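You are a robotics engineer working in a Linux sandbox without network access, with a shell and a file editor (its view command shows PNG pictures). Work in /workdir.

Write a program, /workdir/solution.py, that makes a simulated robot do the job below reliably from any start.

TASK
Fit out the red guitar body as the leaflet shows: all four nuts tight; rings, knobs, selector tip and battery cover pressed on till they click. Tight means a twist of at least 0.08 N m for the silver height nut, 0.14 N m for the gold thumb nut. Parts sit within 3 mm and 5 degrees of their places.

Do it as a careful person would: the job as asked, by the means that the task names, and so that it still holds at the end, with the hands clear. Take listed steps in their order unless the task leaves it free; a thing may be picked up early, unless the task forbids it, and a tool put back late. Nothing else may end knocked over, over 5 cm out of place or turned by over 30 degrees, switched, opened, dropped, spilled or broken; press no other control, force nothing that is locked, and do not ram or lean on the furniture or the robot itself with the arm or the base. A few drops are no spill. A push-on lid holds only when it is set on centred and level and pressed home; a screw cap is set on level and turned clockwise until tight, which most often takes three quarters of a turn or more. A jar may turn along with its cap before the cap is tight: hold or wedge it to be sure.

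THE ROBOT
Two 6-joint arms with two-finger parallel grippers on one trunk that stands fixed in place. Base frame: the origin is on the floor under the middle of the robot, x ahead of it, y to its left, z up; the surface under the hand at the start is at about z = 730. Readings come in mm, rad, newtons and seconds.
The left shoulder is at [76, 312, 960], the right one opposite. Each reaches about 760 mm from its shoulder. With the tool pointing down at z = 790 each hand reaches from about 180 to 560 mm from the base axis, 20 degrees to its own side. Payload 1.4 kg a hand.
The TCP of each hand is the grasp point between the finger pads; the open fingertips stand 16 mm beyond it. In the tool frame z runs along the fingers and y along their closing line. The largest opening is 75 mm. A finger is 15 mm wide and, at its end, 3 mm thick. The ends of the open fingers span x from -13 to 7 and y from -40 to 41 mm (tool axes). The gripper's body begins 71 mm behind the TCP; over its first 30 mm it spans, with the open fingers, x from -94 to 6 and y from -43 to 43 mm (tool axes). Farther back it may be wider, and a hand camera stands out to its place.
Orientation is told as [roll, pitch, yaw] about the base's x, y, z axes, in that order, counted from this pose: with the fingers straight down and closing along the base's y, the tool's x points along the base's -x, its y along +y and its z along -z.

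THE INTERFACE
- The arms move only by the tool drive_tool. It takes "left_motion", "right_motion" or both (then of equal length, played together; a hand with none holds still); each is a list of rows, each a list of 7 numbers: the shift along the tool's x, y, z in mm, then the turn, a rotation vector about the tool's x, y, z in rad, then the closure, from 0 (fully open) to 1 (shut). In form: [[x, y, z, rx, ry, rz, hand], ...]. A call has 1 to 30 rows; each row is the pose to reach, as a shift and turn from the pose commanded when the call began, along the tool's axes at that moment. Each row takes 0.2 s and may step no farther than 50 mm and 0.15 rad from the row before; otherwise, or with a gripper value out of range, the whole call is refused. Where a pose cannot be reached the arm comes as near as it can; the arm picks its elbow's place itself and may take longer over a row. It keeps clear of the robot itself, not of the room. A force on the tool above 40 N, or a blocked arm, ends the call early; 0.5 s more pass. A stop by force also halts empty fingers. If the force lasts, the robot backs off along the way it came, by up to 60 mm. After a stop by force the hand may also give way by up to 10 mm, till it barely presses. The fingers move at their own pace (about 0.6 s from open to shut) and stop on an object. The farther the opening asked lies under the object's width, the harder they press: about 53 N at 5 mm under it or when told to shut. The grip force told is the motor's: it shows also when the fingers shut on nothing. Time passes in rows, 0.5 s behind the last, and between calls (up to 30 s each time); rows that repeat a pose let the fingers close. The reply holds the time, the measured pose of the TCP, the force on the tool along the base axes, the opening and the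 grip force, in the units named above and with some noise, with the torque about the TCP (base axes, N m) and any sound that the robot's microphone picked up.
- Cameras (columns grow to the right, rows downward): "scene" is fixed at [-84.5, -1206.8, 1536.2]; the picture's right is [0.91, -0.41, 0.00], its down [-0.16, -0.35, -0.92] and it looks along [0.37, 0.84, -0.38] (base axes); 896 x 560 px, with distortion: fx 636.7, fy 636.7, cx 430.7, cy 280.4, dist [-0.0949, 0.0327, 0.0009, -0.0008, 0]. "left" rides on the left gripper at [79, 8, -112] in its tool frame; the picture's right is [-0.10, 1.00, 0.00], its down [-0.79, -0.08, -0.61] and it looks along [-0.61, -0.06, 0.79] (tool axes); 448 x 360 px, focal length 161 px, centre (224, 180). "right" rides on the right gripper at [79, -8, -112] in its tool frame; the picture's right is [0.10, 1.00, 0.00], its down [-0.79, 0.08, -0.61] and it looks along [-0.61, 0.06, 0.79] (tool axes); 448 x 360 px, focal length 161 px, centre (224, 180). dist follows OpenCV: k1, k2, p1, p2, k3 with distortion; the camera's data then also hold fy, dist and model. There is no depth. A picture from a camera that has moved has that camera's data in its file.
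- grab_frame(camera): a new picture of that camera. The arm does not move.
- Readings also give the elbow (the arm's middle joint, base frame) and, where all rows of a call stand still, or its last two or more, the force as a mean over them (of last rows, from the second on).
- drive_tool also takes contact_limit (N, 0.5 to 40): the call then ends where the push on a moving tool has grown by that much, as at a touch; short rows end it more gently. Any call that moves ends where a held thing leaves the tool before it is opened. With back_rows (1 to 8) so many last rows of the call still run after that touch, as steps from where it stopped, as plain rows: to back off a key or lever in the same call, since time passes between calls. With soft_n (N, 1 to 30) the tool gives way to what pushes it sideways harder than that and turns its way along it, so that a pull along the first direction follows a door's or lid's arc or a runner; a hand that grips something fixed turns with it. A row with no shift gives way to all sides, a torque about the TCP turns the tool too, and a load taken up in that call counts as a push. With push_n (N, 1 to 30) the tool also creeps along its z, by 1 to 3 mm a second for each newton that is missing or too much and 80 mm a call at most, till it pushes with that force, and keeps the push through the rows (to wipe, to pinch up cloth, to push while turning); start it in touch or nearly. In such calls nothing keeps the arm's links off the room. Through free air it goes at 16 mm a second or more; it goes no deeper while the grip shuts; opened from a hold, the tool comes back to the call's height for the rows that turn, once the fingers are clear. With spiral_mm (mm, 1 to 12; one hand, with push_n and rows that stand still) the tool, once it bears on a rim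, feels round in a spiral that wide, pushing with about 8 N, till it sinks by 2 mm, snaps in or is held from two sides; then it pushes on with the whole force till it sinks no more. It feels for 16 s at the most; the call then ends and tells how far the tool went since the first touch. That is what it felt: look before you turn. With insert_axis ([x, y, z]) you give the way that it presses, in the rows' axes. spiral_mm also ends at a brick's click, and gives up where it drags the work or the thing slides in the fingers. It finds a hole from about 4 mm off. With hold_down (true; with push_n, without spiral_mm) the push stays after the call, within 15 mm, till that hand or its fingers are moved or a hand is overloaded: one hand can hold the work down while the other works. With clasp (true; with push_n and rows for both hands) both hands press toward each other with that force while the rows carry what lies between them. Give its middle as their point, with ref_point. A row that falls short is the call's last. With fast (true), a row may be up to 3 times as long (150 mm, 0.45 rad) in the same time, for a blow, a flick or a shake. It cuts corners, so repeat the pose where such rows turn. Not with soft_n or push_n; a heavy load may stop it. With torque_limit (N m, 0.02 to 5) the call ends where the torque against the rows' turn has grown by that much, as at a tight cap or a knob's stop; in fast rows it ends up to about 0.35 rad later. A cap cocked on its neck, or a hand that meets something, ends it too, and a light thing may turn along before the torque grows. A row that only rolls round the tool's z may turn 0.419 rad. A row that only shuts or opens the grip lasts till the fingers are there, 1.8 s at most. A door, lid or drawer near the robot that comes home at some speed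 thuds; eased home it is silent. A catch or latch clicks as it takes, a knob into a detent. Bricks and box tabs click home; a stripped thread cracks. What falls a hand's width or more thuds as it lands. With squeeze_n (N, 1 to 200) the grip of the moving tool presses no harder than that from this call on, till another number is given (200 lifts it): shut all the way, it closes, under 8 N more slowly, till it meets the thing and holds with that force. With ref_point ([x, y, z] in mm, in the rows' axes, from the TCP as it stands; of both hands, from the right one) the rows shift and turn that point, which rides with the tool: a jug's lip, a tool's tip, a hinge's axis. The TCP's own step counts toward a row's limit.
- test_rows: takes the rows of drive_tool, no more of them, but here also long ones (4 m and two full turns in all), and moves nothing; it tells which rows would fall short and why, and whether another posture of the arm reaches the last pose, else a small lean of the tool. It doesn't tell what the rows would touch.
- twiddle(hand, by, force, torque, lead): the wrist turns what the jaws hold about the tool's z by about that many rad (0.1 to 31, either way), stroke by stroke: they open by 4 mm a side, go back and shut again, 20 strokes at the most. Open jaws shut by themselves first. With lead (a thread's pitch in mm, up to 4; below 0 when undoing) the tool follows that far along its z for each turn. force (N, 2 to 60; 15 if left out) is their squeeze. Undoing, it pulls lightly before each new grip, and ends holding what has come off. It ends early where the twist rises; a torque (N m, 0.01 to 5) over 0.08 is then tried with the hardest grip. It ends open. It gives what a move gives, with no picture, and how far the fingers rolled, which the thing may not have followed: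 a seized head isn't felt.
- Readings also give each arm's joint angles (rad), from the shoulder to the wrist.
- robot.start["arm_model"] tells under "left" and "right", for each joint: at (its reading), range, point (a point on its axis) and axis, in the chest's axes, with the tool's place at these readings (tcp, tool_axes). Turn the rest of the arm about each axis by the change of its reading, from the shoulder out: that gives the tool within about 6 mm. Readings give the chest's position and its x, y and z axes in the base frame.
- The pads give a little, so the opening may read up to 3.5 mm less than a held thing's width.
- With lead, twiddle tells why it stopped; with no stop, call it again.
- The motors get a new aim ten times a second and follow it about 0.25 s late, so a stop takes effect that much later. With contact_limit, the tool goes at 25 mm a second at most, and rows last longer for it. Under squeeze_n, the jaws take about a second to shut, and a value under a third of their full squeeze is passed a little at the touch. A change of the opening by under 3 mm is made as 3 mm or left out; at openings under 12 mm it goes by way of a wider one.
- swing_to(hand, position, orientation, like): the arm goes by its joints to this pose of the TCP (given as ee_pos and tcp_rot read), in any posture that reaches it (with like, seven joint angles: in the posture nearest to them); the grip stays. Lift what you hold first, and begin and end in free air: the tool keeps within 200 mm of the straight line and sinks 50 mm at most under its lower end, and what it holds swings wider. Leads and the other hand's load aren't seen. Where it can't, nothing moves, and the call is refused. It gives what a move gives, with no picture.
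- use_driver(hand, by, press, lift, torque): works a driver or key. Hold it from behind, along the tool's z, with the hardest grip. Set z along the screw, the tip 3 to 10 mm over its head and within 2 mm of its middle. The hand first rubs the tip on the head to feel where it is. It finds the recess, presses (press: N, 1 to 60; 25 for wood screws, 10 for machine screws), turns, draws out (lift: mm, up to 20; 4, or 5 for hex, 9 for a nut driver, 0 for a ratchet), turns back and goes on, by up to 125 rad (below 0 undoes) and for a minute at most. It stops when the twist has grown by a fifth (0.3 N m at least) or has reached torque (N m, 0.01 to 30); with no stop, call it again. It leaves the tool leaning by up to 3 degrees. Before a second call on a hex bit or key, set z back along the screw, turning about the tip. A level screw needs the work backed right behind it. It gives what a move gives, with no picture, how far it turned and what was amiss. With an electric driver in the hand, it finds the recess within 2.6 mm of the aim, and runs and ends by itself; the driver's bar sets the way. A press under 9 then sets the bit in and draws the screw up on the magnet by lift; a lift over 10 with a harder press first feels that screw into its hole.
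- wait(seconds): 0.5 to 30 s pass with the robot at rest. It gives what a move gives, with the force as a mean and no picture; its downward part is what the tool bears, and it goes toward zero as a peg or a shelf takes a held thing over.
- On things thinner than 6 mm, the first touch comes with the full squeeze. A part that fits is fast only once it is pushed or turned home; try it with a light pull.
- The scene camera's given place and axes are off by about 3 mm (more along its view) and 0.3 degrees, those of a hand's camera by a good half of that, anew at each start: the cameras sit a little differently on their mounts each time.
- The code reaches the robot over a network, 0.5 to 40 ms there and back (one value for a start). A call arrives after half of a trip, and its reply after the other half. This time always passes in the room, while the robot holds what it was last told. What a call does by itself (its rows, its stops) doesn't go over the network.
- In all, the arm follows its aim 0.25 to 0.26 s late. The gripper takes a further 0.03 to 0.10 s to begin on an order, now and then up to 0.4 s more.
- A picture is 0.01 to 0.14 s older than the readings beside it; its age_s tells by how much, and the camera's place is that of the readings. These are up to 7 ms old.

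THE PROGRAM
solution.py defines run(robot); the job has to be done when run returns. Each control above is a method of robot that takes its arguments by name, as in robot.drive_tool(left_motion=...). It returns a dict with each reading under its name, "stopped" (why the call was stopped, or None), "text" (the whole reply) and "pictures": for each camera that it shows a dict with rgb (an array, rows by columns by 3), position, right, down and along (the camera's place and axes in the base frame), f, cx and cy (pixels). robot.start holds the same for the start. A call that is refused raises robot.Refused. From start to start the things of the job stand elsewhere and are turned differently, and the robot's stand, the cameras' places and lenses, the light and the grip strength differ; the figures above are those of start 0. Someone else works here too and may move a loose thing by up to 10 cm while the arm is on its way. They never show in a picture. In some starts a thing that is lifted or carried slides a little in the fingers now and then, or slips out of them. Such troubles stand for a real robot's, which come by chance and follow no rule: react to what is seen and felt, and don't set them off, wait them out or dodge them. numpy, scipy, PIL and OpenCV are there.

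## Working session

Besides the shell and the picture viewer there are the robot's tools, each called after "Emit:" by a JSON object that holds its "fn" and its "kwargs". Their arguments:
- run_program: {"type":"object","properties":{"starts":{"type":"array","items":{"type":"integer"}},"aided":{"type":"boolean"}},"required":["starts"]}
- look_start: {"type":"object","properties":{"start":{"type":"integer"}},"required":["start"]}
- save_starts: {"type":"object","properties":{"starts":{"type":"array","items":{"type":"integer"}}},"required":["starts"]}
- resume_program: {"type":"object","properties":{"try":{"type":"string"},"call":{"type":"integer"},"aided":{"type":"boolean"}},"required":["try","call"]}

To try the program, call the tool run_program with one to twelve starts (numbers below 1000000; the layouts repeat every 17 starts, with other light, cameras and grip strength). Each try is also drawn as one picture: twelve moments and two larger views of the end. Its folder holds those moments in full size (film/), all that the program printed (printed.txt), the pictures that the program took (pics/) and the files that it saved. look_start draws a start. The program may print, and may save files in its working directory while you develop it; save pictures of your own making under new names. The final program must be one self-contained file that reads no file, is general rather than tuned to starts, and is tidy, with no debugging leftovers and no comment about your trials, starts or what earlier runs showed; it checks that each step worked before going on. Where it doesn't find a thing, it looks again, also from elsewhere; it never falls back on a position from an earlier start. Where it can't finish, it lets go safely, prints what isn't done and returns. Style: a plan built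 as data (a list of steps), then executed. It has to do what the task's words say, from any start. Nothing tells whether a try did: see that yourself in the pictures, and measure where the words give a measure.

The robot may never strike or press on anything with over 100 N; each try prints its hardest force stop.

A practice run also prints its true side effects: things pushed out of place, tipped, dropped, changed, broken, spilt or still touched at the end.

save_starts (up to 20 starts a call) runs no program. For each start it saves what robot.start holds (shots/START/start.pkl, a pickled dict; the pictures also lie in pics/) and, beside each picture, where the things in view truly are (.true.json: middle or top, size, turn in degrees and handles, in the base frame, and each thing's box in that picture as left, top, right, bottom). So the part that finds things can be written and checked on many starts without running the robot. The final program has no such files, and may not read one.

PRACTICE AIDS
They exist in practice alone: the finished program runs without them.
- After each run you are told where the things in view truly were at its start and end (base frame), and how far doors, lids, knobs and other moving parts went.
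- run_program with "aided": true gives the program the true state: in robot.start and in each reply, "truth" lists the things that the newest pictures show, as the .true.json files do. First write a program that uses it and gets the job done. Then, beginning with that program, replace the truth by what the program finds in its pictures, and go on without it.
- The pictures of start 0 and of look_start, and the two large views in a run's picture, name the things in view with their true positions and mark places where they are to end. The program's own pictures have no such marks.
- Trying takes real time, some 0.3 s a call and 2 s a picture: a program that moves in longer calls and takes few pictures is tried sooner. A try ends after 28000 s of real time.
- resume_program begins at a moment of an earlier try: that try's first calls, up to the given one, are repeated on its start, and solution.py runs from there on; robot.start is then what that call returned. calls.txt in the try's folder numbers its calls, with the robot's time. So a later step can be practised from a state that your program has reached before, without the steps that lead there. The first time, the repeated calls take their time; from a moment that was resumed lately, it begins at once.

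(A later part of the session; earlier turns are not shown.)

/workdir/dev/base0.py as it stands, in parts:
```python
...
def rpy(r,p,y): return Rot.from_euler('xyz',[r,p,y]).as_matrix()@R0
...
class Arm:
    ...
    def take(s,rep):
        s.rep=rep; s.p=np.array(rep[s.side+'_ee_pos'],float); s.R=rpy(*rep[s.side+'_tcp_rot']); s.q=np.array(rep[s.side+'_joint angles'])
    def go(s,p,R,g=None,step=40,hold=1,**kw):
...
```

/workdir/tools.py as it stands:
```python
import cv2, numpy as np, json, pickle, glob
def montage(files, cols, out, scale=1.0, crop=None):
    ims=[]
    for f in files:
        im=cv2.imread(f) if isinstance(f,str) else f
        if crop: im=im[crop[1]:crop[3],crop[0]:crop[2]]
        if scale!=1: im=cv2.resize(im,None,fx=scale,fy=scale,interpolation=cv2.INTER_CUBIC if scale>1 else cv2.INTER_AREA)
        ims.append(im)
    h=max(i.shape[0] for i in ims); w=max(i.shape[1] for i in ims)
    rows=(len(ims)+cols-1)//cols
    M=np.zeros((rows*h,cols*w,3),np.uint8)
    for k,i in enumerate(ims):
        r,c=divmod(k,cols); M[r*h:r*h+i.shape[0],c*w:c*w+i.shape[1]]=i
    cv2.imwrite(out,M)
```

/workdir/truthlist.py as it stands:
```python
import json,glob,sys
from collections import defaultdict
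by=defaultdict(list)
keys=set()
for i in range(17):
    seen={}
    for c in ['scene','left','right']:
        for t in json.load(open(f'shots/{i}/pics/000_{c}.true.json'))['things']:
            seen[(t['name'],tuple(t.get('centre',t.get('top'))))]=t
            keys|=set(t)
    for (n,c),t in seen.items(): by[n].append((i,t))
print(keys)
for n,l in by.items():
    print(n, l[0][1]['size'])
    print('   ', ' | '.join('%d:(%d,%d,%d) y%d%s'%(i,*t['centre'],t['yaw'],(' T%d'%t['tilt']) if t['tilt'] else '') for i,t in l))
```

View /workdir/tmp/a.png

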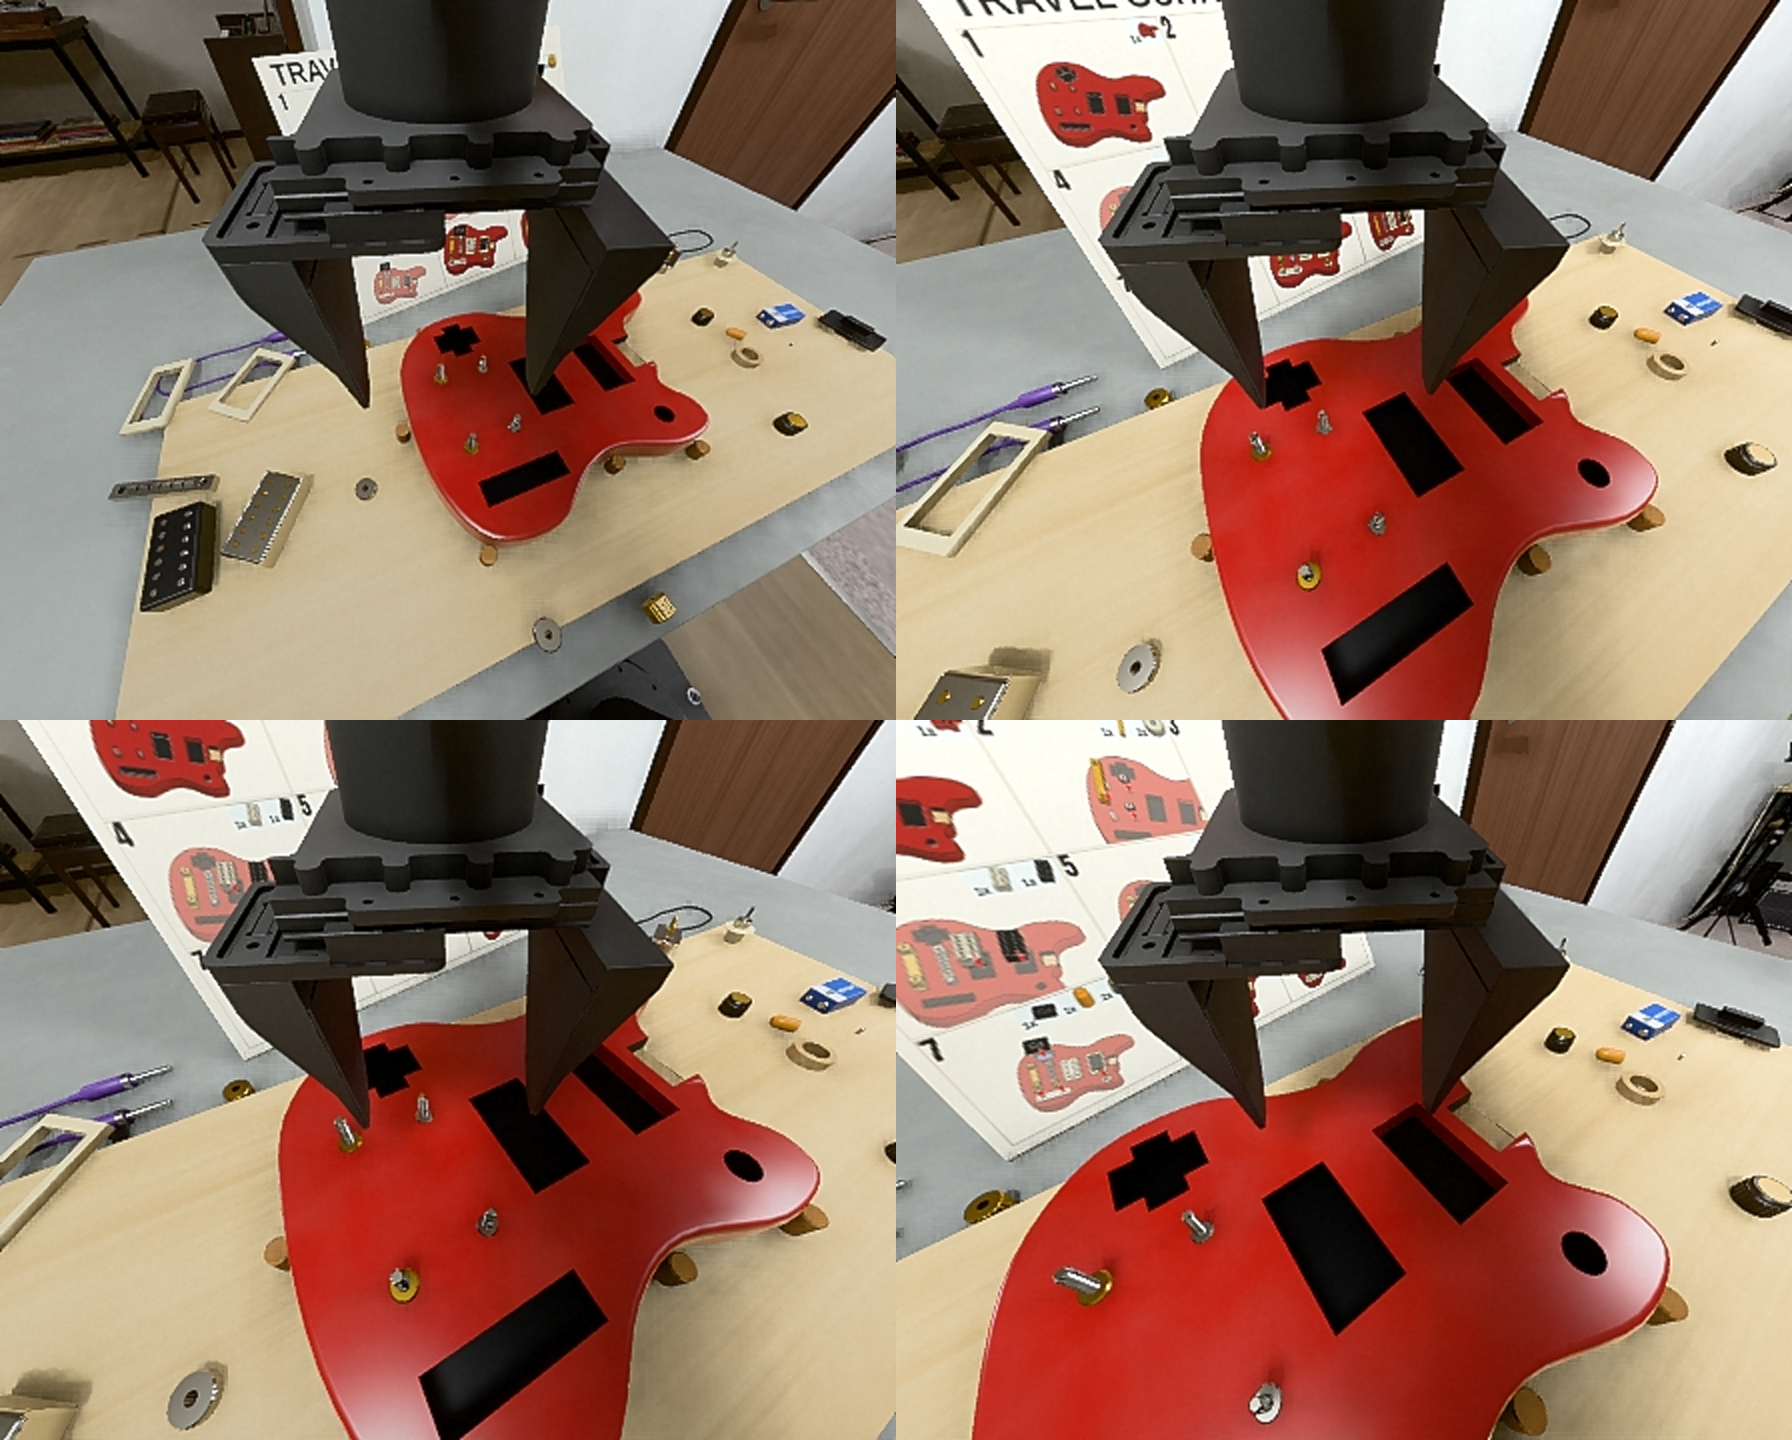

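View /workdir/tmp/b.png

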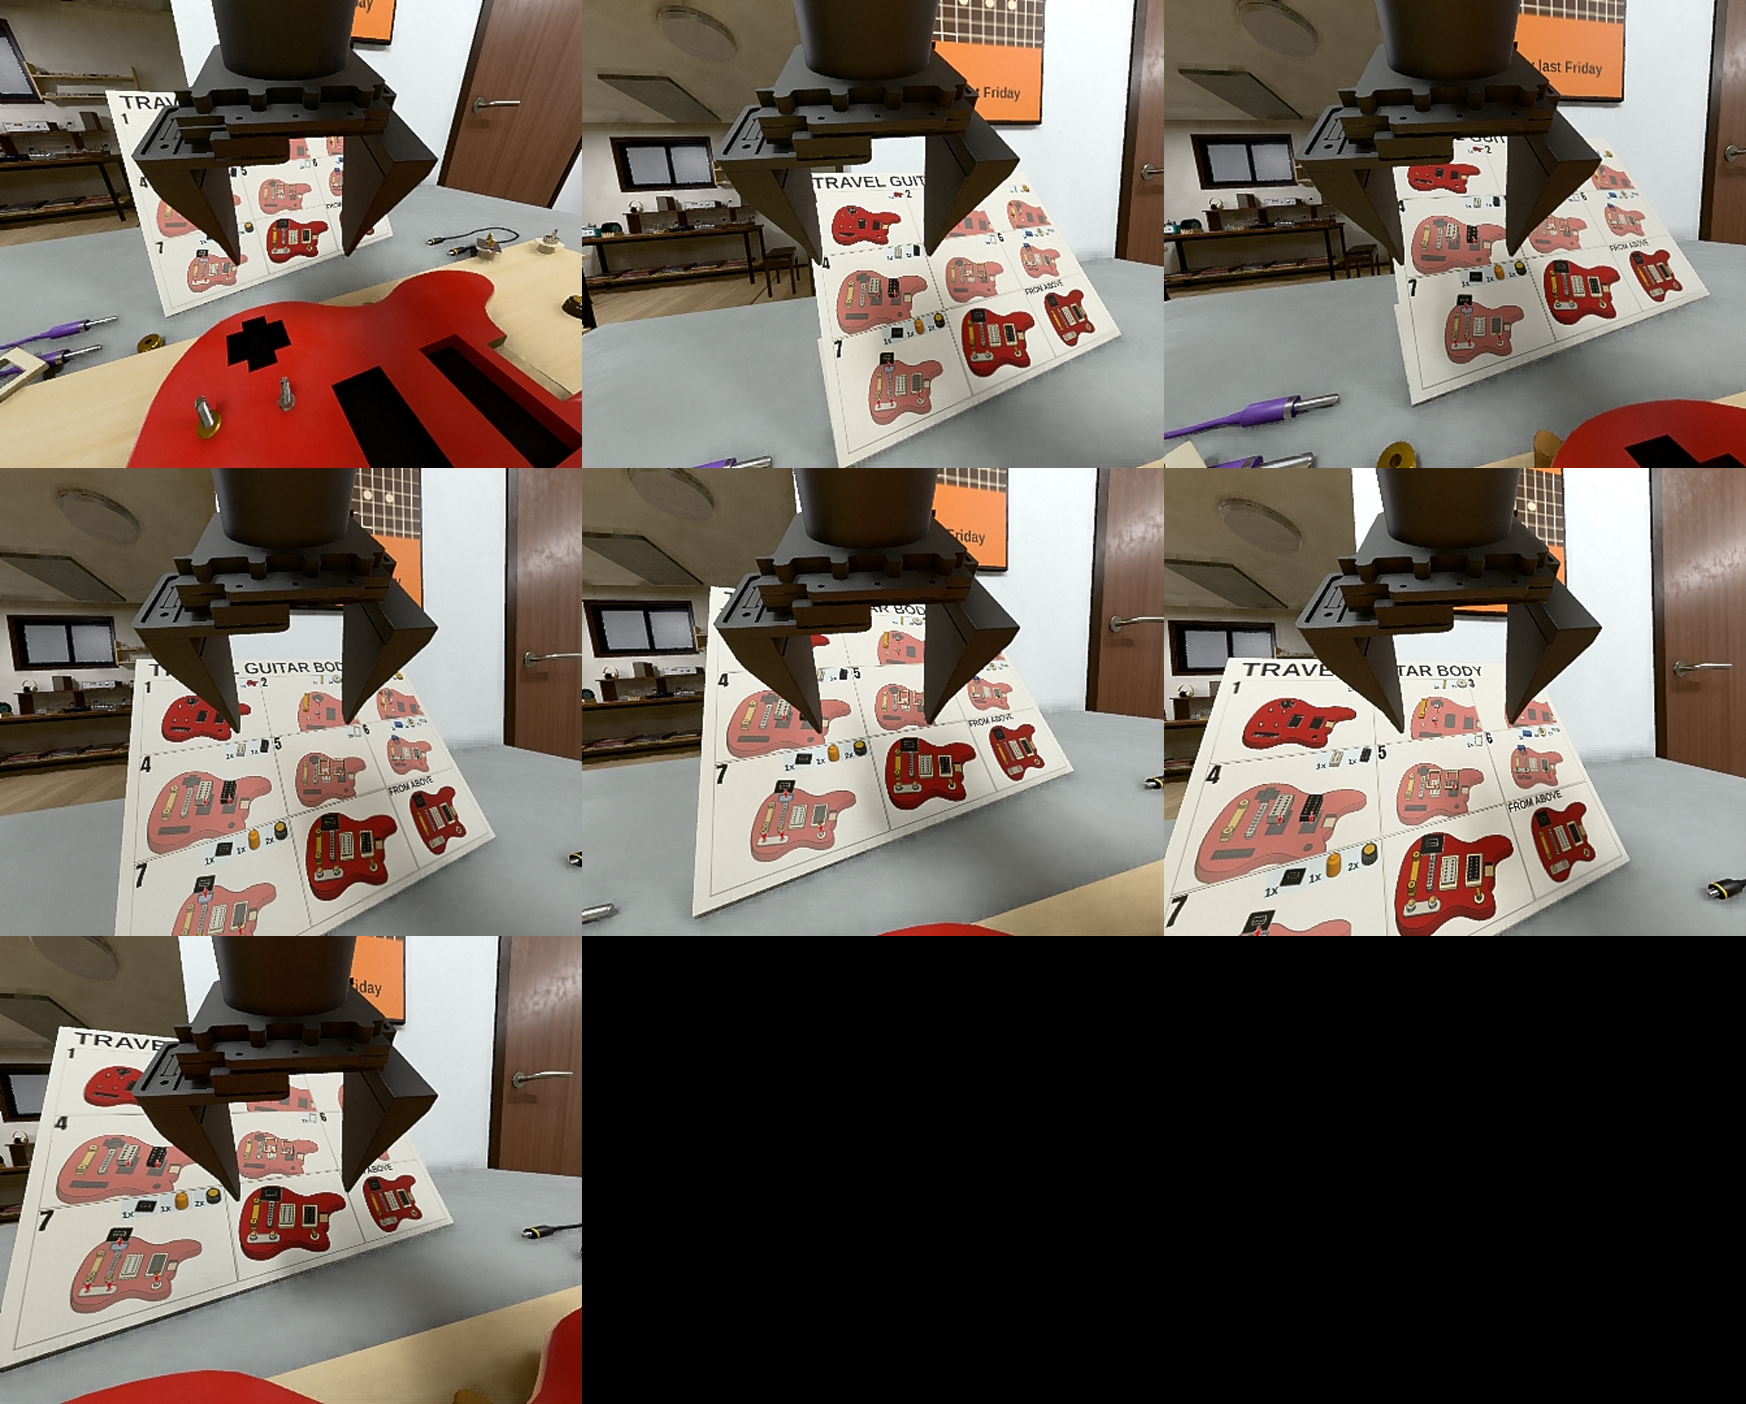

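```bash
cd /workdir; cat > dev/kin0.py <<'E'
class Kin:
    def __init__(s,m,chest=np.array([0,0,960.])):
        k=[0,1,3,4,5,6]
        s.at=np.array(m['at'])[k]; s.lim=np.array(m['range'])[k]; s.pt=np.array(m['point'])[k]+chest
        s.ax=np.array(m['axis'])[k]; s.ax/=np.linalg.norm(s.ax,axis=1)[:,None]
        s.tcp=np.array(m['tcp'])+chest; u,_,v=np.linalg.svd(np.array(m['tool_axes']).T); s.R=u@v
    def fk(s,q,jac=False):
        R=np.eye(3); t=np.zeros(3); A=[];P=[]
        for i in range(6):
            A.append(R@s.ax[i]); P.append(R@s.pt[i]+t)
            Ri=cv2.Rodrigues(s.ax[i]*(q[i]-s.at[i]))[0]
            t=R@(s.pt[i]-Ri@s.pt[i])+t; R=R@Ri
        p=R@s.tcp+t
        if not jac: return p,R@s.R
        A=np.array(A);P=np.array(P)
        return p,R@s.R,np.vstack([np.cross(A,p-P).T,A.T])
    def ik(s,p,R,q0,it=40):
        q=np.array(q0,float); W=np.array([1,1,1,200,200,200.])
        for _ in range(it):
            a,B,J=s.fk(q,True)
            e=np.r_[p-a,cv2.Rodrigues(R@B.T)[0].ravel()]*W; J=J*W[:,None]
            if np.linalg.norm(e)<1e-3: break
            d=np.linalg.solve(J.T@J+np.eye(6)*(1+min(np.linalg.norm(e),100)**2*0.1),J.T@e)
            q=np.clip(q+d*min(1,0.5/np.abs(d).max()),s.lim[:,0],s.lim[:,1])
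        return q,np.linalg.norm(e)
E
cat dev/base0.py dev/kin0.py > solution.py; cat >> solution.py <<'E'
def run(robot):
    L=Arm(robot,'left'); K=Kin(robot.start['arm_model']['left']); k=[0,1,3,4,5,6]
    D=[]
    def rec(tag):
        qc,e=K.ik(L.cp,L.cR,L.q[k]); qm,e2=K.ik(L.p,L.R,L.q[k])
        D.append(dict(tag=tag,cp=L.cp,cR=L.cR,p=L.p,R=L.R,q=L.q[k],qc=qc,qm=qm,F=L.rep['left_ft_force'],T=L.rep['left_wrist_torque'],t=L.rep['t']))
    P=np.array([420,170,860.]); R=rpy(0,0,-0.3)
    L.go(P,R); rec('a')
    for i in range(3):
        L.take(robot.wait(seconds=1+2*i)); rec('wait')
    for ax in range(3):
        for d in [2,4,6,8,10,12,14,12,10,8,6,4,2,0,-2,-4,-6,-8,0]:
            L.go(P+np.eye(3)[ax]*d,R,hold=0); rec('ax%d %d'%(ax,d))
    for d in [1,2,3,4,3,2,1,0,-1,-2,0]:
        L.go(P,rpy(0,0,-0.3+d*0.01),hold=0); rec('yaw %d'%d)
    rng=np.random.default_rng(0)
    for i in range(6):
        p=P+rng.uniform(-40,40,3); r=[0,0,-0.3]+rng.uniform(-.2,.2,3)
        t=time.time()
        L.take(robot.swing_to(hand='left',position=list(p),orientation=list(r))); L.cp=p; L.cR=rpy(*r); rec('swing'); print(time.time()-t,L.rep['text'][:200])
        L.go(p,L.cR,hold=0); rec('still')
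    for i in range(30):
        p=P+rng.uniform(-30,30,3); r=[0,0,-0.3]+rng.uniform(-.2,.2,3)
        L.go(p,rpy(*r),hold=i%3); rec('rand%d'%(i%3))
    pickle.dump(D,open('d.pkl','wb'))
E
```

```text
(no output)
```

Emit:
{"fn": "run_program", "kwargs": {"starts": [9,4]}}

```text
start 9: the program ran to its end; ended at 109 s after 114 calls; force stops 0; side effects: none; picture: runs/004_start9/film.png
truly, at the start (base frame, mm): black guitar pickup middle [436.0, 425.0, 755.0], turned -90.0 degrees; silver guitar pickup middle [439.0, 356.0, 755.0], turned -123.0 degrees; silver guitar bridge middle [505.0, 451.0, 747.0], turned -16.0 degrees; gold tailpiece middle [295.0, 455.0, 748.0], turned 21.0 degrees; silver control plate middle [615.0, -261.0, 754.0], turned 120.0 degrees; pickup selector middle [579.0, -341.0, 763.0], turned 171.0 degrees; blue preamp battery middle [455.0, -304.0, 750.0], turned 83.0 degrees; cream pickup ring middle [604.0, 371.0, 747.0], turned -128.0 degrees; silver height nut middle [282.0, 169.0, 746.0], turned -36.0 degrees; gold thumb nut middle [263.0, 77.0, 740.0], turned -82.0 degrees; silver height nut middle [435.0, 273.0, 746.0], turned -15.0 degrees; gold thumb nut middle [623.0, 240.0, 736.0], turned 94.0 degrees; black control knob middle [337.0, -161.0, 750.0], turned 9.0 degrees; black control knob middle [492.0, -206.0, 750.0], turned 88.0 degrees; orange selector tip middle [455.0, -225.0, 748.0], turned 124.0 degrees; black battery cover middle [405.0, -380.0, 748.0], turned 8.0 degrees
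truly, at the end (base frame, mm): black guitar pickup middle [436.0, 425.0, 755.0], turned -90.0 degrees; silver guitar pickup middle [439.0, 356.0, 755.0], turned -123.0 degrees; silver guitar bridge middle [505.0, 451.0, 747.0], turned -16.0 degrees; gold tailpiece middle [295.0, 455.0, 748.0], turned 21.0 degrees; silver control plate middle [615.0, -261.0, 754.0], turned 120.0 degrees; pickup selector middle [579.0, -341.0, 763.0], turned 171.0 degrees; blue preamp battery middle [455.0, -304.0, 750.0], turned 83.0 degrees; cream pickup ring middle [604.0, 371.0, 747.0], turned -128.0 degrees; silver height nut middle [282.0, 169.0, 746.0], turned -36.0 degrees; gold thumb nut middle [263.0, 77.0, 740.0], turned -82.0 degrees; silver height nut middle [435.0, 273.0, 746.0], turned -15.0 degrees; black control knob middle [337.0, -161.0, 750.0], turned 9.0 degrees; black control knob middle [492.0, -206.0, 750.0], turned 88.0 degrees; orange selector tip middle [455.0, -225.0, 748.0], turned 124.0 degrees; black battery cover middle [405.0, -380.0, 748.0], turned 8.0 degrees; red travel guitar body middle [467.0, 42.0, 773.0], turned -90.0 degrees
 0.2] F [-8.0, 2.1, -0.6] stop None dt 0.29 t 81.5
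left go [415. 184. 873.] err [-1.  -0.3 -3. ] rot [-0.2  1.4 -0.5] F [5.4, -2.0, 0.7] stop None dt 0.33 t 82.9
left go [446. 198. 831.] err [ 7.7 -0.9 -0.6] rot [ 0.  -2.9 -0.5] F [-8.1, 2.2, -0.6] stop None dt 0.30 t 84.0
left go [399. 198. 883.] err [-1.2  0.7 -1.8] rot [-0.1  1.   1.1] F [4.5, -1.6, 1.3] stop None dt 0.34 t 85.3
left go [438. 195. 846.] err [-3.1  1.8  5.2] rot [ 0.5  0.  -0.8] F [-8.0, 2.0, 0.7] stop None dt 0.64 t 86.8
left go [392. 184. 867.] err [ 5.2  2.6 -6.8] rot [ 1.2 -0.3  1.6] F [4.8, -0.5, 0.4] stop None dt 0.36 t 88.2
left go [435. 171. 886.] err [1.8 1.8 5.6] rot [-0.8 -1.2  0. ] F [-9.5, 3.4, -2.1] stop None dt 0.32 t 89.4
left go [411. 166. 888.] err [-0.6  0.5 -4.4] rot [-0.2  1.4 -0.4] F [6.4, -2.1, 0.6] stop None dt 0.41 t 91.0
left go [443. 154. 837.] err [ 1.4  3.9 -1.9] rot [ 0.9 -1.2 -1.1] F [-7.3, 1.7, -1.1] stop None dt 0.56 t 91.9
left go [439. 174. 847.] err [ 1.1 -1.7  5.1] rot [-1.  -0.9 -0.6] F [-7.6, 1.3, -0.9] stop None dt 0.26 t 92.8
left go [448. 162. 863.] err [ 0.7 -1.7  5.1] rot [-0.6 -0.6  0.7] F [-9.2, 3.0, -1.1] stop None dt 0.34 t 94.2
left go [414. 195. 833.] err [-10.1   0.2  -4.6] rot [ 0.2  3.6 -1.5] F [4.6, -2.3, -0.4] stop None dt 0.30 t 95.3
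left go [391. 162. 835.] err [-0.7  3.6 -4.5] rot [ 0.9  1.  -0.4] F [6.3, -2.3, -1.1] stop None dt 0.33 t 96.4
left go [447. 148. 882.] err [2.  2.2 5.7] rot [ 0.3 -1.4  0.6] F [-5.2, 1.2, -1.2] stop None dt 0.65 t 97.7
left go [419. 199. 877.] err [-6.2 -0.5 -2.3] rot [-0.3  2.4 -1.3] F [5.1, -1.7, 0.3] stop None dt 0.28 t 98.6
left go [443. 171. 851.] err [-5.1 -0.4  2.1] rot [-0.8  0.5  0.5] F [-5.3, 2.2, 0.3] stop None dt 0.34 t 100.0
left go [443. 189. 870.] err [1.5 0.9 4.9] rot [ 0.  -0.8 -0.7] F [-9.6, 2.9, -1.0] stop None dt 0.40 t 101.5
left go [442. 155. 838.] err [-9.3  6.3 -9.5] rot [2.3 2.7 1.4] F [8.6, -3.3, -2.3] stop None dt 0.51 t 102.4
left go [414. 195. 864.] err [0.4 2.1 0.7] rot [ 0.6  0.4 -0.4] F [3.8, -1.6, 1.2] stop None dt 0.31 t 103.6
left go [421. 145. 889.] err [-2.9 -0.3 -6.6] rot [-0.3  0.8 -0.8] F [-0.3, -0.1, -2.5] stop None dt 0.34 t 105.0
left go [449. 175. 849.] err [4.9 0.  0.7] rot [ 0.7 -2.2  1.6] F [-7.9, 2.5, -1.1] stop None dt 0.32 t 106.1
left go [425. 176. 888.] err [ 0.2  0.8 -1.7] rot [ 0.9  0.3 -1. ] F [5.5, -1.0, 0.9] stop None dt 0.34 t 107.3
left go [401. 163. 834.] err [-3.   0.  -5.3] rot [ 0.1  1.6 -0.4] F [5.1, -2.4, -1.0] stop None dt 0.65 t 108.8

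start 4: the program ran to its end; ended at 108 s after 114 calls; force stops 0; side effects: none; picture: runs/004_start4/film.png
truly, at the start (base frame, mm): black guitar pickup middle [531.0, 351.0, 755.0], turned -18.0 degrees; silver guitar pickup middle [536.0, 245.0, 755.0], turned -90.0 degrees; silver guitar bridge middle [724.0, 11.0, 735.0], turned -3.0 degrees; gold tailpiece middle [536.0, 172.0, 748.0], turned -90.0 degrees; silver control plate middle [518.0, -421.0, 758.0], turned 91.0 degrees; pickup selector middle [494.0, -277.0, 763.0], turned 73.0 degrees; blue preamp battery middle [363.0, -38.0, 738.0], turned -81.0 degrees; cream pickup ring middle [630.0, 362.0, 746.0], turned 49.0 degrees; cream pickup ring middle [653.0, 174.0, 746.0], turned -115.0 degrees; silver height nut middle [362.0, 246.0, 734.0], turned 109.0 degrees; gold thumb nut middle [388.0, 72.0, 748.0], turned -131.0 degrees; silver height nut middle [410.0, 248.0, 746.0], turned -166.0 degrees; gold thumb nut middle [403.0, 330.0, 748.0], turned 64.0 degrees; black control knob middle [737.0, -301.0, 740.0], turned -79.0 degrees; black control knob middle [549.0, -260.0, 750.0], turned -167.0 degrees; orange selector tip middle [421.0, -251.0, 748.0], turned 177.0 degrees
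truly, at the end (base frame, mm): black guitar pickup middle [531.0, 351.0, 755.0], turned -18.0 degrees; silver guitar pickup middle [536.0, 245.0, 755.0], turned -90.0 degrees; silver guitar bridge middle [724.0, 11.0, 735.0], turned -3.0 degrees; gold tailpiece middle [536.0, 172.0, 748.0], turned -90.0 degrees; silver control plate middle [518.0, -421.0, 758.0], turned 91.0 degrees; pickup selector middle [494.0, -277.0, 763.0], turned 73.0 degrees; blue preamp battery middle [363.0, -38.0, 738.0], turned -81.0 degrees; cream pickup ring middle [630.0, 362.0, 746.0], turned 49.0 degrees; cream pickup ring middle [653.0, 174.0, 746.0], turned -115.0 degrees; silver height nut middle [362.0, 246.0, 734.0], turned 109.0 degrees; gold thumb nut middle [388.0, 72.0, 748.0], turned -131.0 degrees; silver height nut middle [410.0, 248.0, 746.0], turned -166.0 degrees; gold thumb nut middle [403.0, 330.0, 748.0], turned 64.0 degrees; black control knob middle [737.0, -301.0, 740.0], turned -79.0 degrees; black control knob middle [549.0, -260.0, 750.0], turned -167.0 degrees; orange selector tip middle [421.0, -251.0, 748.0], turned 177.0 degrees
7.9, 2.7, -0.6] stop None dt 0.28 t 80.7
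left go [415. 184. 873.] err [-0.4 -0.6 -4.1] rot [-0.3  1.6 -0.4] F [5.2, -1.4, 0.5] stop None dt 0.33 t 82.0
left go [446. 198. 831.] err [ 8.9 -1.4 -0.4] rot [-0.  -3.3 -0.3] F [-6.6, 2.1, -0.6] stop None dt 0.28 t 83.1
left go [399. 198. 883.] err [-0.7  1.  -2.5] rot [-0.2  0.8  1. ] F [4.4, -1.1, 0.3] stop None dt 0.36 t 84.5
left go [438. 195. 846.] err [-3.8  0.4  6.1] rot [ 0.6 -0.1 -0.9] F [-7.3, -0.1, 0.4] stop None dt 0.63 t 86.0
left go [392. 184. 867.] err [ 5.9  3.8 -6.2] rot [ 1.4 -0.6  1.8] F [4.2, 0.3, 0.1] stop None dt 0.34 t 87.4
left go [435. 171. 886.] err [3.6 2.1 4.7] rot [-0.6 -1.3 -0.3] F [-9.2, 2.7, -2.2] stop None dt 0.30 t 88.5
left go [411. 166. 888.] err [-0.5 -0.3 -5. ] rot [ 0.   1.6 -0.3] F [6.7, -1.2, 0.0] stop None dt 0.39 t 90.0
left go [443. 154. 837.] err [ 0.   1.3 -0.5] rot [ 1.1 -1.4 -1.3] F [-7.1, 2.5, -1.6] stop None dt 0.53 t 90.9
left go [439. 174. 847.] err [-0.1 -4.2  6.7] rot [-1.3 -1.2 -0.5] F [-7.7, 1.5, -0.4] stop None dt 0.29 t 91.9
left go [448. 162. 863.] err [ 0.8 -3.2  5.8] rot [-0.9 -0.7  0.9] F [-10.4, 4.5, -1.6] stop None dt 0.36 t 93.2
left go [414. 195. 833.] err [-9.9 -0.4 -4.1] rot [ 0.1  3.8 -1.7] F [5.8, -1.4, -0.8] stop None dt 0.34 t 94.3
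left go [391. 162. 835.] err [-0.8  4.  -4.7] rot [ 1.1  1.1 -0.4] F [5.9, -2.5, -0.8] stop None dt 0.36 t 95.5
left go [447. 148. 882.] err [ 1.7 -0.5  5.3] rot [ 0.4 -1.5  0.5] F [-6.2, 1.4, 0.2] stop None dt 0.63 t 96.8
left go [419. 199. 877.] err [-6.1 -0.9 -2.4] rot [-0.3  2.4 -1.4] F [5.6, -0.5, 0.5] stop None dt 0.28 t 97.7
left go [443. 171. 851.] err [-6.3 -0.4  2.5] rot [-0.8  0.5  0.7] F [-5.9, 3.6, -0.5] stop None dt 0.36 t 99.0
left go [443. 189. 870.] err [-0.2  0.6  4.8] rot [ 0.1 -1.2 -0.8] F [-10.5, 4.1, -0.7] stop None dt 0.37 t 100.5
left go [442. 155. 838.] err [-5.8  4.8 -4.1] rot [2.  1.8 1.7] F [6.1, -3.4, 0.0] stop None dt 0.51 t 101.4
left go [414. 195. 864.] err [-1.8  2.7 -3.5] rot [ 1.3  0.9 -0.5] F [4.6, -2.0, 0.9] stop None dt 0.32 t 102.5
left go [421. 145. 889.] err [ -4.    0.8 -10.8] rot [-0.   1.4 -0.8] F [1.9, 0.5, -2.8] stop None dt 0.36 t 103.8
left go [449. 175. 849.] err [ 1.  -0.3  3.5] rot [ 0.8 -1.4  0.7] F [-9.7, 2.3, -0.4] stop None dt 0.37 t 105.2
left go [425. 176. 888.] err [-1.2  1.3 -3.1] rot [ 1.2  0.5 -1.1] F [4.0, -2.3, 1.3] stop None dt 0.32 t 106.3
left go [401. 163. 834.] err [-3.   0.1 -6.2] rot [-0.1  1.5 -0.6] F [5.3, -1.8, -1.1] stop None dt 0.69 t 107.8
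```

```bash
cd /workdir; ls -la --time-style=full-iso runs/004_start9 runs/004_start4 | grep -E "pkl|solution"; python3 -c "
import pickle,numpy as np
np.set_printoptions(suppress=True,linewidth=200)
D=pickle.load(open('runs/004_start9/d.pkl','rb'))
for i,d in enumerate(D):
    if i<43 or 61<=i<100:
        print('%-7s'%d['tag'],np.round(d['p']-[420,170,860],1) if i<72 else np.round(d['p']-d['cp'],1),'c-q',np.round((d['qc']-d['qm'])*1000).astype(int),'q',np.round((d['qm']-D[0]['qm'])*1000).astype(int) if i<72 else np.sign(d['qm']-D[i-1]['qm']).astype(int),d['F'], np.round((d['qm']-d['q'])*1000).astype(int) if i%10==0 else '')
"
```

```text
-rw-r--r-- 1 agent agent   74349 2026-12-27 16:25:10.172503648 +0000 d.pkl
-rw-r--r-- 1 agent agent    4109 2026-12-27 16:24:35.559898095 +0000 solution.py
-rw-r--r-- 1 agent agent   74349 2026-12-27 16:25:10.920503675 +0000 d.pkl
-rw-r--r-- 1 agent agent    4109 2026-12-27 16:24:36.173391649 +0000 solution.py
a       [-4.1  2.7  1. ] c-q [  5  11 -16  -4   0 -12] q [0 0 0 0 0 0] [-5.8, 2.0, 0.4] [ 0  1  0  0 -1  0]
wait    [-3.8  2.6  1.1] c-q [  5  10 -14  -5   0 -11] q [ 0  1 -2  1  0 -1] [-5.7, 2.4, -0.9] 
wait    [-3.4  2.6  1.2] c-q [  5  11 -14  -4   0 -11] q [ 0  1 -2  0  0 -1] [-6.2, 2.2, -0.3] 
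wait    [-2.9  2.3  1.3] c-q [  4  10 -13  -2   0 -10] q [ 0  1 -3 -2  0 -3] [-4.9, 2.6, -0.4] 
ax0 2   [0.1 1.2 3.3] c-q [  3  17 -15   2   0 -11] q [  1   1 -14  -1   1  -2] [-7.2, 2.9, -0.4] 
ax0 4   [2.9 0.9 3.8] c-q [  2  20 -15   6   0 -10] q [ -1   7 -26   0   1  -6] [-7.3, 2.2, 0.0] 
ax0 6   [5.3 0.7 4.4] c-q [  3  23 -17   9   1  -9] q [ -3  11 -37   2  -1  -8] [-7.2, 2.8, -0.9] 
ax0 8   [7.  0.1 2.5] c-q [  1  21 -23  16   1  -9] q [ -2  20 -44   1  -1  -9] [-7.4, 3.0, -0.7] 
ax0 10  [ 9.5 -0.4  3.7] c-q [  0  24 -22  16   1 -10] q [ -3  25 -58   6  -1 -10] [-7.3, 1.7, -0.1] 
ax0 12  [11.  -0.4  4. ] c-q [  0  24 -22  14   1  -8] q [ -4  33 -72  14  -1 -13] [-7.5, 2.2, -1.3] 
ax0 14  [13.4 -0.9  4.4] c-q [ -2  22 -17  11  -1 -10] q [ -4  43 -90  22   1 -13] [-7.7, 1.6, -0.4] [ 1  0 -1  1  0  1]
ax0 12  [13.3 -1.   4.5] c-q [ 0 15 -4  5  1 -7] q [ -4  42 -90  22  -1 -14] [-3.1, 0.6, -0.3] 
ax0 10  [13.2 -1.1  4.5] c-q [ 1  7  9  0  1 -6] q [ -4  42 -89  22  -1 -14] [2.0, -0.5, 1.2] 
ax0 8   [ 9.7 -0.5  2. ] c-q [ 1  0  9 -4  0 -6] q [ -2  41 -76  21   1 -12] [3.0, -0.8, 1.5] 
ax0 6   [6.9 0.4 0.2] c-q [ 2 -6 10 -7  0 -3] q [ -2  39 -64  19   0 -14] [4.0, -1.8, 1.1] 
ax0 4   [ 3.3  1.  -2.7] c-q [  2 -13   8  -9   1  -3] q [ -1  39 -50  15   0 -13] [5.9, -1.7, 0.1] 
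ax0 2   [ 1.8  1.2 -4.7] c-q [  3 -21  13 -10   1   0] q [  0  40 -41  11   0 -14] [7.7, -2.2, 0.5] 
ax0 0   [-0.8  2.  -7.4] c-q [  5 -28  11  -9   1   2] q [  0  39 -27   5  -1 -14] [7.2, -2.1, 0.1] 
ax0 -2  [-2.5  2.5 -7.8] c-q [  6 -30  13  -9   1   3] q [  0  33 -16   0  -1 -14] [7.8, -1.5, -0.8] 
ax0 -4  [-3.9  2.7 -7.5] c-q [  7 -31  16 -11   1   4] q [  1  28  -8  -3  -1 -13] [7.3, -1.9, -0.7] 
ax0 -6  [-6.1  3.2 -6.5] c-q [  8 -27  13 -10   1   6] q [  2  16   8  -8   0 -13] [7.1, -1.5, 0.3] [ 0 -2  1 -1 -1 -1]
ax0 -8  [-8.2  3.7 -6.7] c-q [  9 -28  13 -12   1   7] q [  2   9  19 -12  -1 -13] [6.6, -2.9, -1.3] 
ax0 0   [-2.6  1.9 -3.2] c-q [  2   2 -17   9   0   0] q [  2   9   1 -13   0 -13] [-2.8, 0.8, -0.4] 
ax1 2   [-1.8  2.9 -3. ] c-q [  1   0 -13   8   0  -4] q [ -1   9   1 -14   0 -13] [-2.1, 0.5, -1.5] 
ax1 4   [-1.2  3.4 -3. ] c-q [-2 -5 -6  5  0 -7] q [ -2  10  -2 -13   0 -14] [0.6, -0.6, -1.2] 
ax1 6   [-1.1  3.7 -3. ] c-q [ -5  -7  -1   3   0 -10] q [ -3  10  -2 -13   0 -15] [-0.1, -1.1, -0.6] 
ax1 8   [-0.4  5.9 -2.9] c-q [-4 -9  3  2  0 -9] q [ -9  10  -2 -13   0 -21] [3.4, -0.6, -0.7] 
ax1 10  [ 0.1  7.4 -2.9] c-q [ -5 -12   7   0   0 -10] q [-12  10  -2 -13   0 -24] [3.7, -2.0, 0.1] 
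ax1 12  [ 0.6  8.9 -2.9] c-q [ -6 -14  11  -2   0 -11] q [-16  10  -2 -13   0 -28] [5.0, -2.4, -0.2] 
ax1 14  [-0.6 11.2 -3.8] c-q [ -6 -15   8  -3   0 -11] q [-20   9   5 -13   0 -32] [5.1, -4.0, 0.2] 
ax1 12  [-0.7 11.1 -3.8] c-q [ -2 -13   4  -1   0  -7] q [-20   9   6 -13   0 -32] [3.3, -0.7, 0.0] [-1 -2  0 -1  0  1]
ax1 10  [-1.1  9.9 -3.8] c-q [ -1 -10   0   1   0  -3] q [-17   9   6 -13   0 -32] [3.2, -1.4, -1.0] 
ax1 8   [-1.1  9.4 -3.8] c-q [ 2 -8 -4  2  0  2] q [-15   9   5 -13   0 -32] [1.1, 0.2, -1.2] 
ax1 6   [-1.2  9.1 -3.7] c-q [ 6 -6 -8  3  0  4] q [-15   9   4 -13   0 -30] [1.5, 0.7, -0.8] 
ax1 4   [-1.9  7.5 -3.8] c-q [  6  -3 -13   6   0   6] q [-11   9   6 -13   0 -28] [0.4, 0.6, -0.5] 
ax1 2   [-2.2  5.9 -3.8] c-q [  7  -1 -16   7   0   5] q [ -7   9   4 -13   0 -22] [-3.4, 2.1, -1.2] 
ax1 0   [-1.4  4.1 -2.8] c-q [  8   0 -14   6   0   7] q [ -3  11  -2 -10   0 -19] [-3.6, 1.4, -1.6] 
ax1 -2  [-1.1  1.4 -2. ] c-q [  7   3 -14   8   0   7] q [  2  10  -6 -10   0 -15] [-4.6, 1.9, -0.7] 
ax1 -4  [-1.1 -0.8 -1.6] c-q [  6   6 -16  10   0   6] q [  7  11  -9 -10   0 -10] [-4.8, 2.2, -1.5] 
ax1 -6  [-1.7 -2.3 -1.2] c-q [  7  10 -22  12   0   7] q [ 11   9  -8 -10   0  -6] [-4.5, 3.3, -1.5] 
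ax1 -8  [ 0.  -4.7  1.1] c-q [  8  11 -13   7   2  10] q [ 15  11 -22  -4  -1  -4] [-5.1, 2.6, -1.4] [-1  0 -1 -1 -2 -2]
ax1 0   [ 0.8 -2.6  1.2] c-q [-5  2  3  2  0 -8] q [ 10   9 -19  -6   1  -4] [1.6, -1.2, 0.5] 
ax2 2   [ 0.7 -2.4  1.3] c-q [-5 -2  1  6  0 -8] q [  9  10 -21  -3   1  -5] [1.1, -1.0, -0.1] 
yaw 1   [ 0.1 -1.6 -0.4] c-q [-3  1 -3  6  2  2] q [  7  10 -13 -10  -1  -5] [-2.4, 1.1, -0.7] 
yaw 2   [ 0.4 -1.7 -0.4] c-q [-5  1 -2  6  0  8] q [  8  10 -14 -10   1  -2] [2.5, -0.6, 0.6] 
yaw 3   [ 0.4 -1.7 -0.4] c-q [-6  1 -2  6  0 15] q [  7  10 -14 -10   1  -1] [2.8, -0.6, 0.6] 
yaw 4   [ 0.1 -2.1 -0.4] c-q [-6  1 -3  7  0 11] q [  7   9 -13 -11   1  13] [2.0, -2.2, 1.0] 
yaw 3   [ 0.  -2.1 -0.4] c-q [-5  2 -4  7  0  2] q [  7   9 -12 -11   1  13] [2.0, -1.5, -0.8] 
yaw 2   [ 0.  -2.1 -0.4] c-q [-4  2 -4  7  0 -7] q [  7   9 -12 -11   1  13] [2.4, -1.4, 0.4] 
yaw 1   [ 0.  -2.  -0.4] c-q [ -4   2  -4   7   0 -13] q [  7   9 -12 -11   1   9] [1.3, -1.0, -0.2] 
yaw 0   [ 0.1 -1.6 -0.4] c-q [ -3   2  -4   7   0 -12] q [  7   9 -12 -11   1  -1] [0.9, -0.4, 0.2] 
yaw -1  [ 0.2 -1.2 -0.6] c-q [-2  2 -5  8  0 -8] q [  8   9 -11 -12   1 -13] [2.2, -1.2, -0.8] 
yaw -2  [ 0.2 -1.3 -0.6] c-q [-2  2 -5  8  0 -8] q [  9   9 -12 -12   1 -22] [1.0, -1.4, -0.9] [ 0 -1  1  0  0  1]
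yaw 0   [ 0.3 -0.9 -0.6] c-q [-3  3 -6  9  0 10] q [  8   8 -10 -13   1 -22] [0.9, 0.0, -0.4] 
swing   [ 0.5  6.3 -2.2] c-q [ -1  13 -24  20 -35  20] q [-1  1 -1  1 -1  1] [-5.7, 2.1, -0.9] 
still   [-0.4  2.3  0.4] c-q [  0  13 -18  12 -10   9] q [-1 -1 -1  1 -1  1] [-6.1, 1.7, -0.8] 
swing   [ -3.6 -10.5 -11.3] c-q [ -2 -17  -9  22  54 -34] q [ 1 -1 -1  1  1 -1] [0.2, -0.3, -1.5] 
still   [-2.9 -2.6 -8.8] c-q [ -3 -17  -9  10  13 -10] q [ 1 -1 -1  1  1 -1] [0.4, -0.3, -1.6] 
swing   [5.3 2.1 2.8] c-q [ -4  25 -24  33 -28  20] q [-1  1 -1  1 -1  1] [-9.9, 2.8, -2.0] 
still   [ 1.6 -0.3  5.4] c-q [-4 19 -7  8 -8 10] q [-1  1 -1  1 -1  1] [-6.8, 2.6, 0.4] 
swing   [-8.   3.3 -5.7] c-q [ -3 -29  13 -37 -10   5] q [-1 -1  1 -1 -1  1] [6.5, -2.6, -0.5] 
still   [-2.2  1.4 -7.4] c-q [ -3 -29  14 -12  -9   8] q [ 1  1 -1 -1 -1 -1] [7.9, -1.6, -1.6] 
swing   [ 6.8 -8.7  6.2] c-q [  1  34 -16  50  38  18] q [ 1  1 -1  1  1  1] [-6.8, 4.8, -0.5] [ 0 -1  2 -1 -1 -1]
still   [-0.  -2.3  3.7] c-q [  0  20 -14  14  14  11] q [ 1  1 -1  1  1  1] [-5.2, 1.6, -0.7] 
swing   [-6.9  2.4  5. ] c-q [ -6   0  13 -48 -20 -26] q [-1 -1  1 -1 -1 -1] [0.7, -1.7, 0.5] 
still   [-0.2 -1.5  3.2] c-q [ -7   0  13 -15  -9  -9] q [ 1  1 -1 -1 -1 -1] [1.0, -0.5, 0.9] 
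rand0   [ 5.5  2.5 -6. ] c-q [  0 -18   7  17 -28 -18] q [-1 -1  1  1 -1 -1] [0.2, 0.9, -1.3] 
rand1   [-1.7  0.  -4.7] c-q [  3 -18   9  -9  16  17] q [ 1 -1  1 -1  1  1] [5.7, -3.2, -0.3] 
rand2   [ 0.1 -1.   3.7] c-q [ -5  21 -14  12  -7  -8] q [-1  1 -1  1 -1 -1] [-7.3, 1.7, -0.1] 
rand0   [-4.2  0.4 -5.4] c-q [  3 -22  10 -20  20  13] q [ 1 -1  1 -1  1  1] [5.2, -2.4, 0.1] 
rand1   [-4.3  3.6  2.5] c-q [ -1  12 -11 -13  -9  13] q [-1  1 -1 -1 -1  1] [-5.2, 2.0, 0.2] 
rand2   [-2.1  3.6 -4.7] c-q [  4  -4 -14   9 -14 -10] q [-1  1 -1  1 -1 -1] [-2.6, 1.4, -1.4] 
rand0   [ 5.6 -3.7  6.1] c-q [  4  26 -10  29  28  17] q [ 1  1 -1  1  1  1] [-6.2, 1.0, 0.0] [ 0  0 -1  0  0  1]
rand1   [ 0.8 -1.8  5. ] c-q [  2  24 -18  17  12  -2] q [ 1  1 -1  1  1  1] [-8.0, 2.1, -0.6] 
rand2   [-1.  -0.3 -3. ] c-q [  3 -18  15 -16  14  11] q [ 1 -1  1 -1  1  1] [5.4, -2.0, 0.7] 
rand0   [ 7.7 -0.9 -0.6] c-q [ -3  23 -30  56 -15   2] q [-1  1 -1  1 -1  1] [-8.1, 2.2, -0.6] 
rand1   [-1.2  0.7 -1.8] c-q [  6 -13  11 -15   8 -13] q [ 1 -1  1 -1 -1 -1] [4.5, -1.6, 1.3] 
rand2   [-3.1  1.8  5.2] c-q [ -2  17  -7 -12  -8  12] q [-1  1 -1 -1 -1  1] [-8.0, 2.0, 0.7] 
rand0   [ 5.2  2.6 -6.8] c-q [  6 -22  10  15 -18 -26] q [ 1 -1  1  1 -1 -1] [4.8, -0.5, 0.4] 
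rand1   [1.8 1.8 5.6] c-q [  7  25 -17  14   6   8] q [ 1  1 -1  1 -1 -1] [-9.5, 3.4, -2.1] 
rand2   [-0.6  0.5 -4.4] c-q [  5 -22  14 -14  13  12] q [ 1 -1  1 -1  1  1] [6.4, -2.1, 0.6] 
rand0   [ 1.4  3.9 -1.9] c-q [  0  12 -26  27 -22  18] q [-1  1 -1  1 -1  1] [-7.3, 1.7, -1.1] 
```

```bash
cd /workdir
cat dev/base0.py dev/kin0.py > solution.py; cat >> solution.py <<'E'
def run(robot):
    import builtins; builtins.print=lambda *a,**k:None
    L=Arm(robot,'left'); K=Kin(robot.start['arm_model']['left']); k=[0,1,3,4,5,6]
    D=[]
    def rec(tag):
        qc,e=K.ik(L.cp,L.cR,L.q[k]); qm,e2=K.ik(L.p,L.R,L.q[k])
        D.append(dict(tag=tag,cp=L.cp,cR=L.cR,p=L.p,R=L.R,q=L.q[k],qc=qc,qm=qm,F=L.rep['left_ft_force'],T=L.rep['left_wrist_torque'],t=L.rep['t']))
    def play(qs):
        rows=[]
        for q in qs:
            p,R=K.fk(q); rows.append([*map(float,L.cR.T@(p-L.cp)),*map(float,Rot.from_matrix(L.cR.T@R).as_rotvec()),0])
        L.take(robot.drive_tool(left_motion=rows)); L.cp,L.cR=p,R
    P=np.array([420,170,860.]); R=rpy(0,0,-0.3)
    L.go(P,R); q0,_=K.ik(P,R,L.q[k])
    d=np.array([6,25,15,12,9,10])*1e-3
    alt=lambda a,b,n,rep=1:np.repeat(np.linspace(a,b,n)*(-1)**np.arange(n),rep)
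    V={'s2.0-.8 n10':(alt(2,.8,10),[1,1,1,1,1,1]),'s1.5-.9 n10':(alt(1.5,.9,10),[1,1,1,1,1,1]),
       'o2.0-.8 n10':(alt(2,.8,10),[1,1,-1,1,1,1]),'o1.5-.9 n10':(alt(1.5,.9,10),[1,1,-1,1,1,1]),
       'm1.5-.9 n10':(alt(1.5,.9,10),[1,1,1,-1,1,1]),
       'd1.4-.7 n8':(alt(1.4,.7,8,2),[1,1,1,1,1,1]),'s2.0-.6 n20':(alt(2,.6,20),[1,1,1,1,1,1]),'s3-1 n10':(alt(3,1,10),[1,1,1,1,1,1])}
    rng=np.random.default_rng(0)
    for name,(amp,sg) in V.items():
        for i in range(10):
            q=q0+rng.uniform(-0.02,0.02,6)
            play([q]+[q+a*d*sg for a in amp]+[q]); rec(name)
    for i in range(30):
        q=q0+rng.uniform(-0.02,0.02,6)
        for it in range(4):
            qm,_=K.ik(L.p,L.R,L.q[k]); e=q-qm
            play([q+np.where(np.abs(e)>0.001,np.sign(e),0)*d]*2); rec('ff%d'%it); D[-1]['qc']=q; D[-1]['cp']=K.fk(q)[0]
    pickle.dump(D,open('d.pkl','wb'))
E
cat > tmp/an.py <<'E'
import pickle,numpy as np,sys,glob
np.set_printoptions(suppress=True,linewidth=200,precision=1)
for f in sys.argv[1:]:
    D=pickle.load(open(f,'rb'))
    for tag in dict.fromkeys(d['tag'] for d in D):
        E=np.array([d['qc']-d['qm'] for d in D if d['tag']==tag])*1000; X=np.array([d['p']-d['cp'] for d in D if d['tag']==tag])
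        print('%-12s'%tag,'mean',E.mean(0),'sd',E.std(0),'xyz',X.mean(0),np.round(X.std(0),2).tolist())
E
```

```text
(no output)
```

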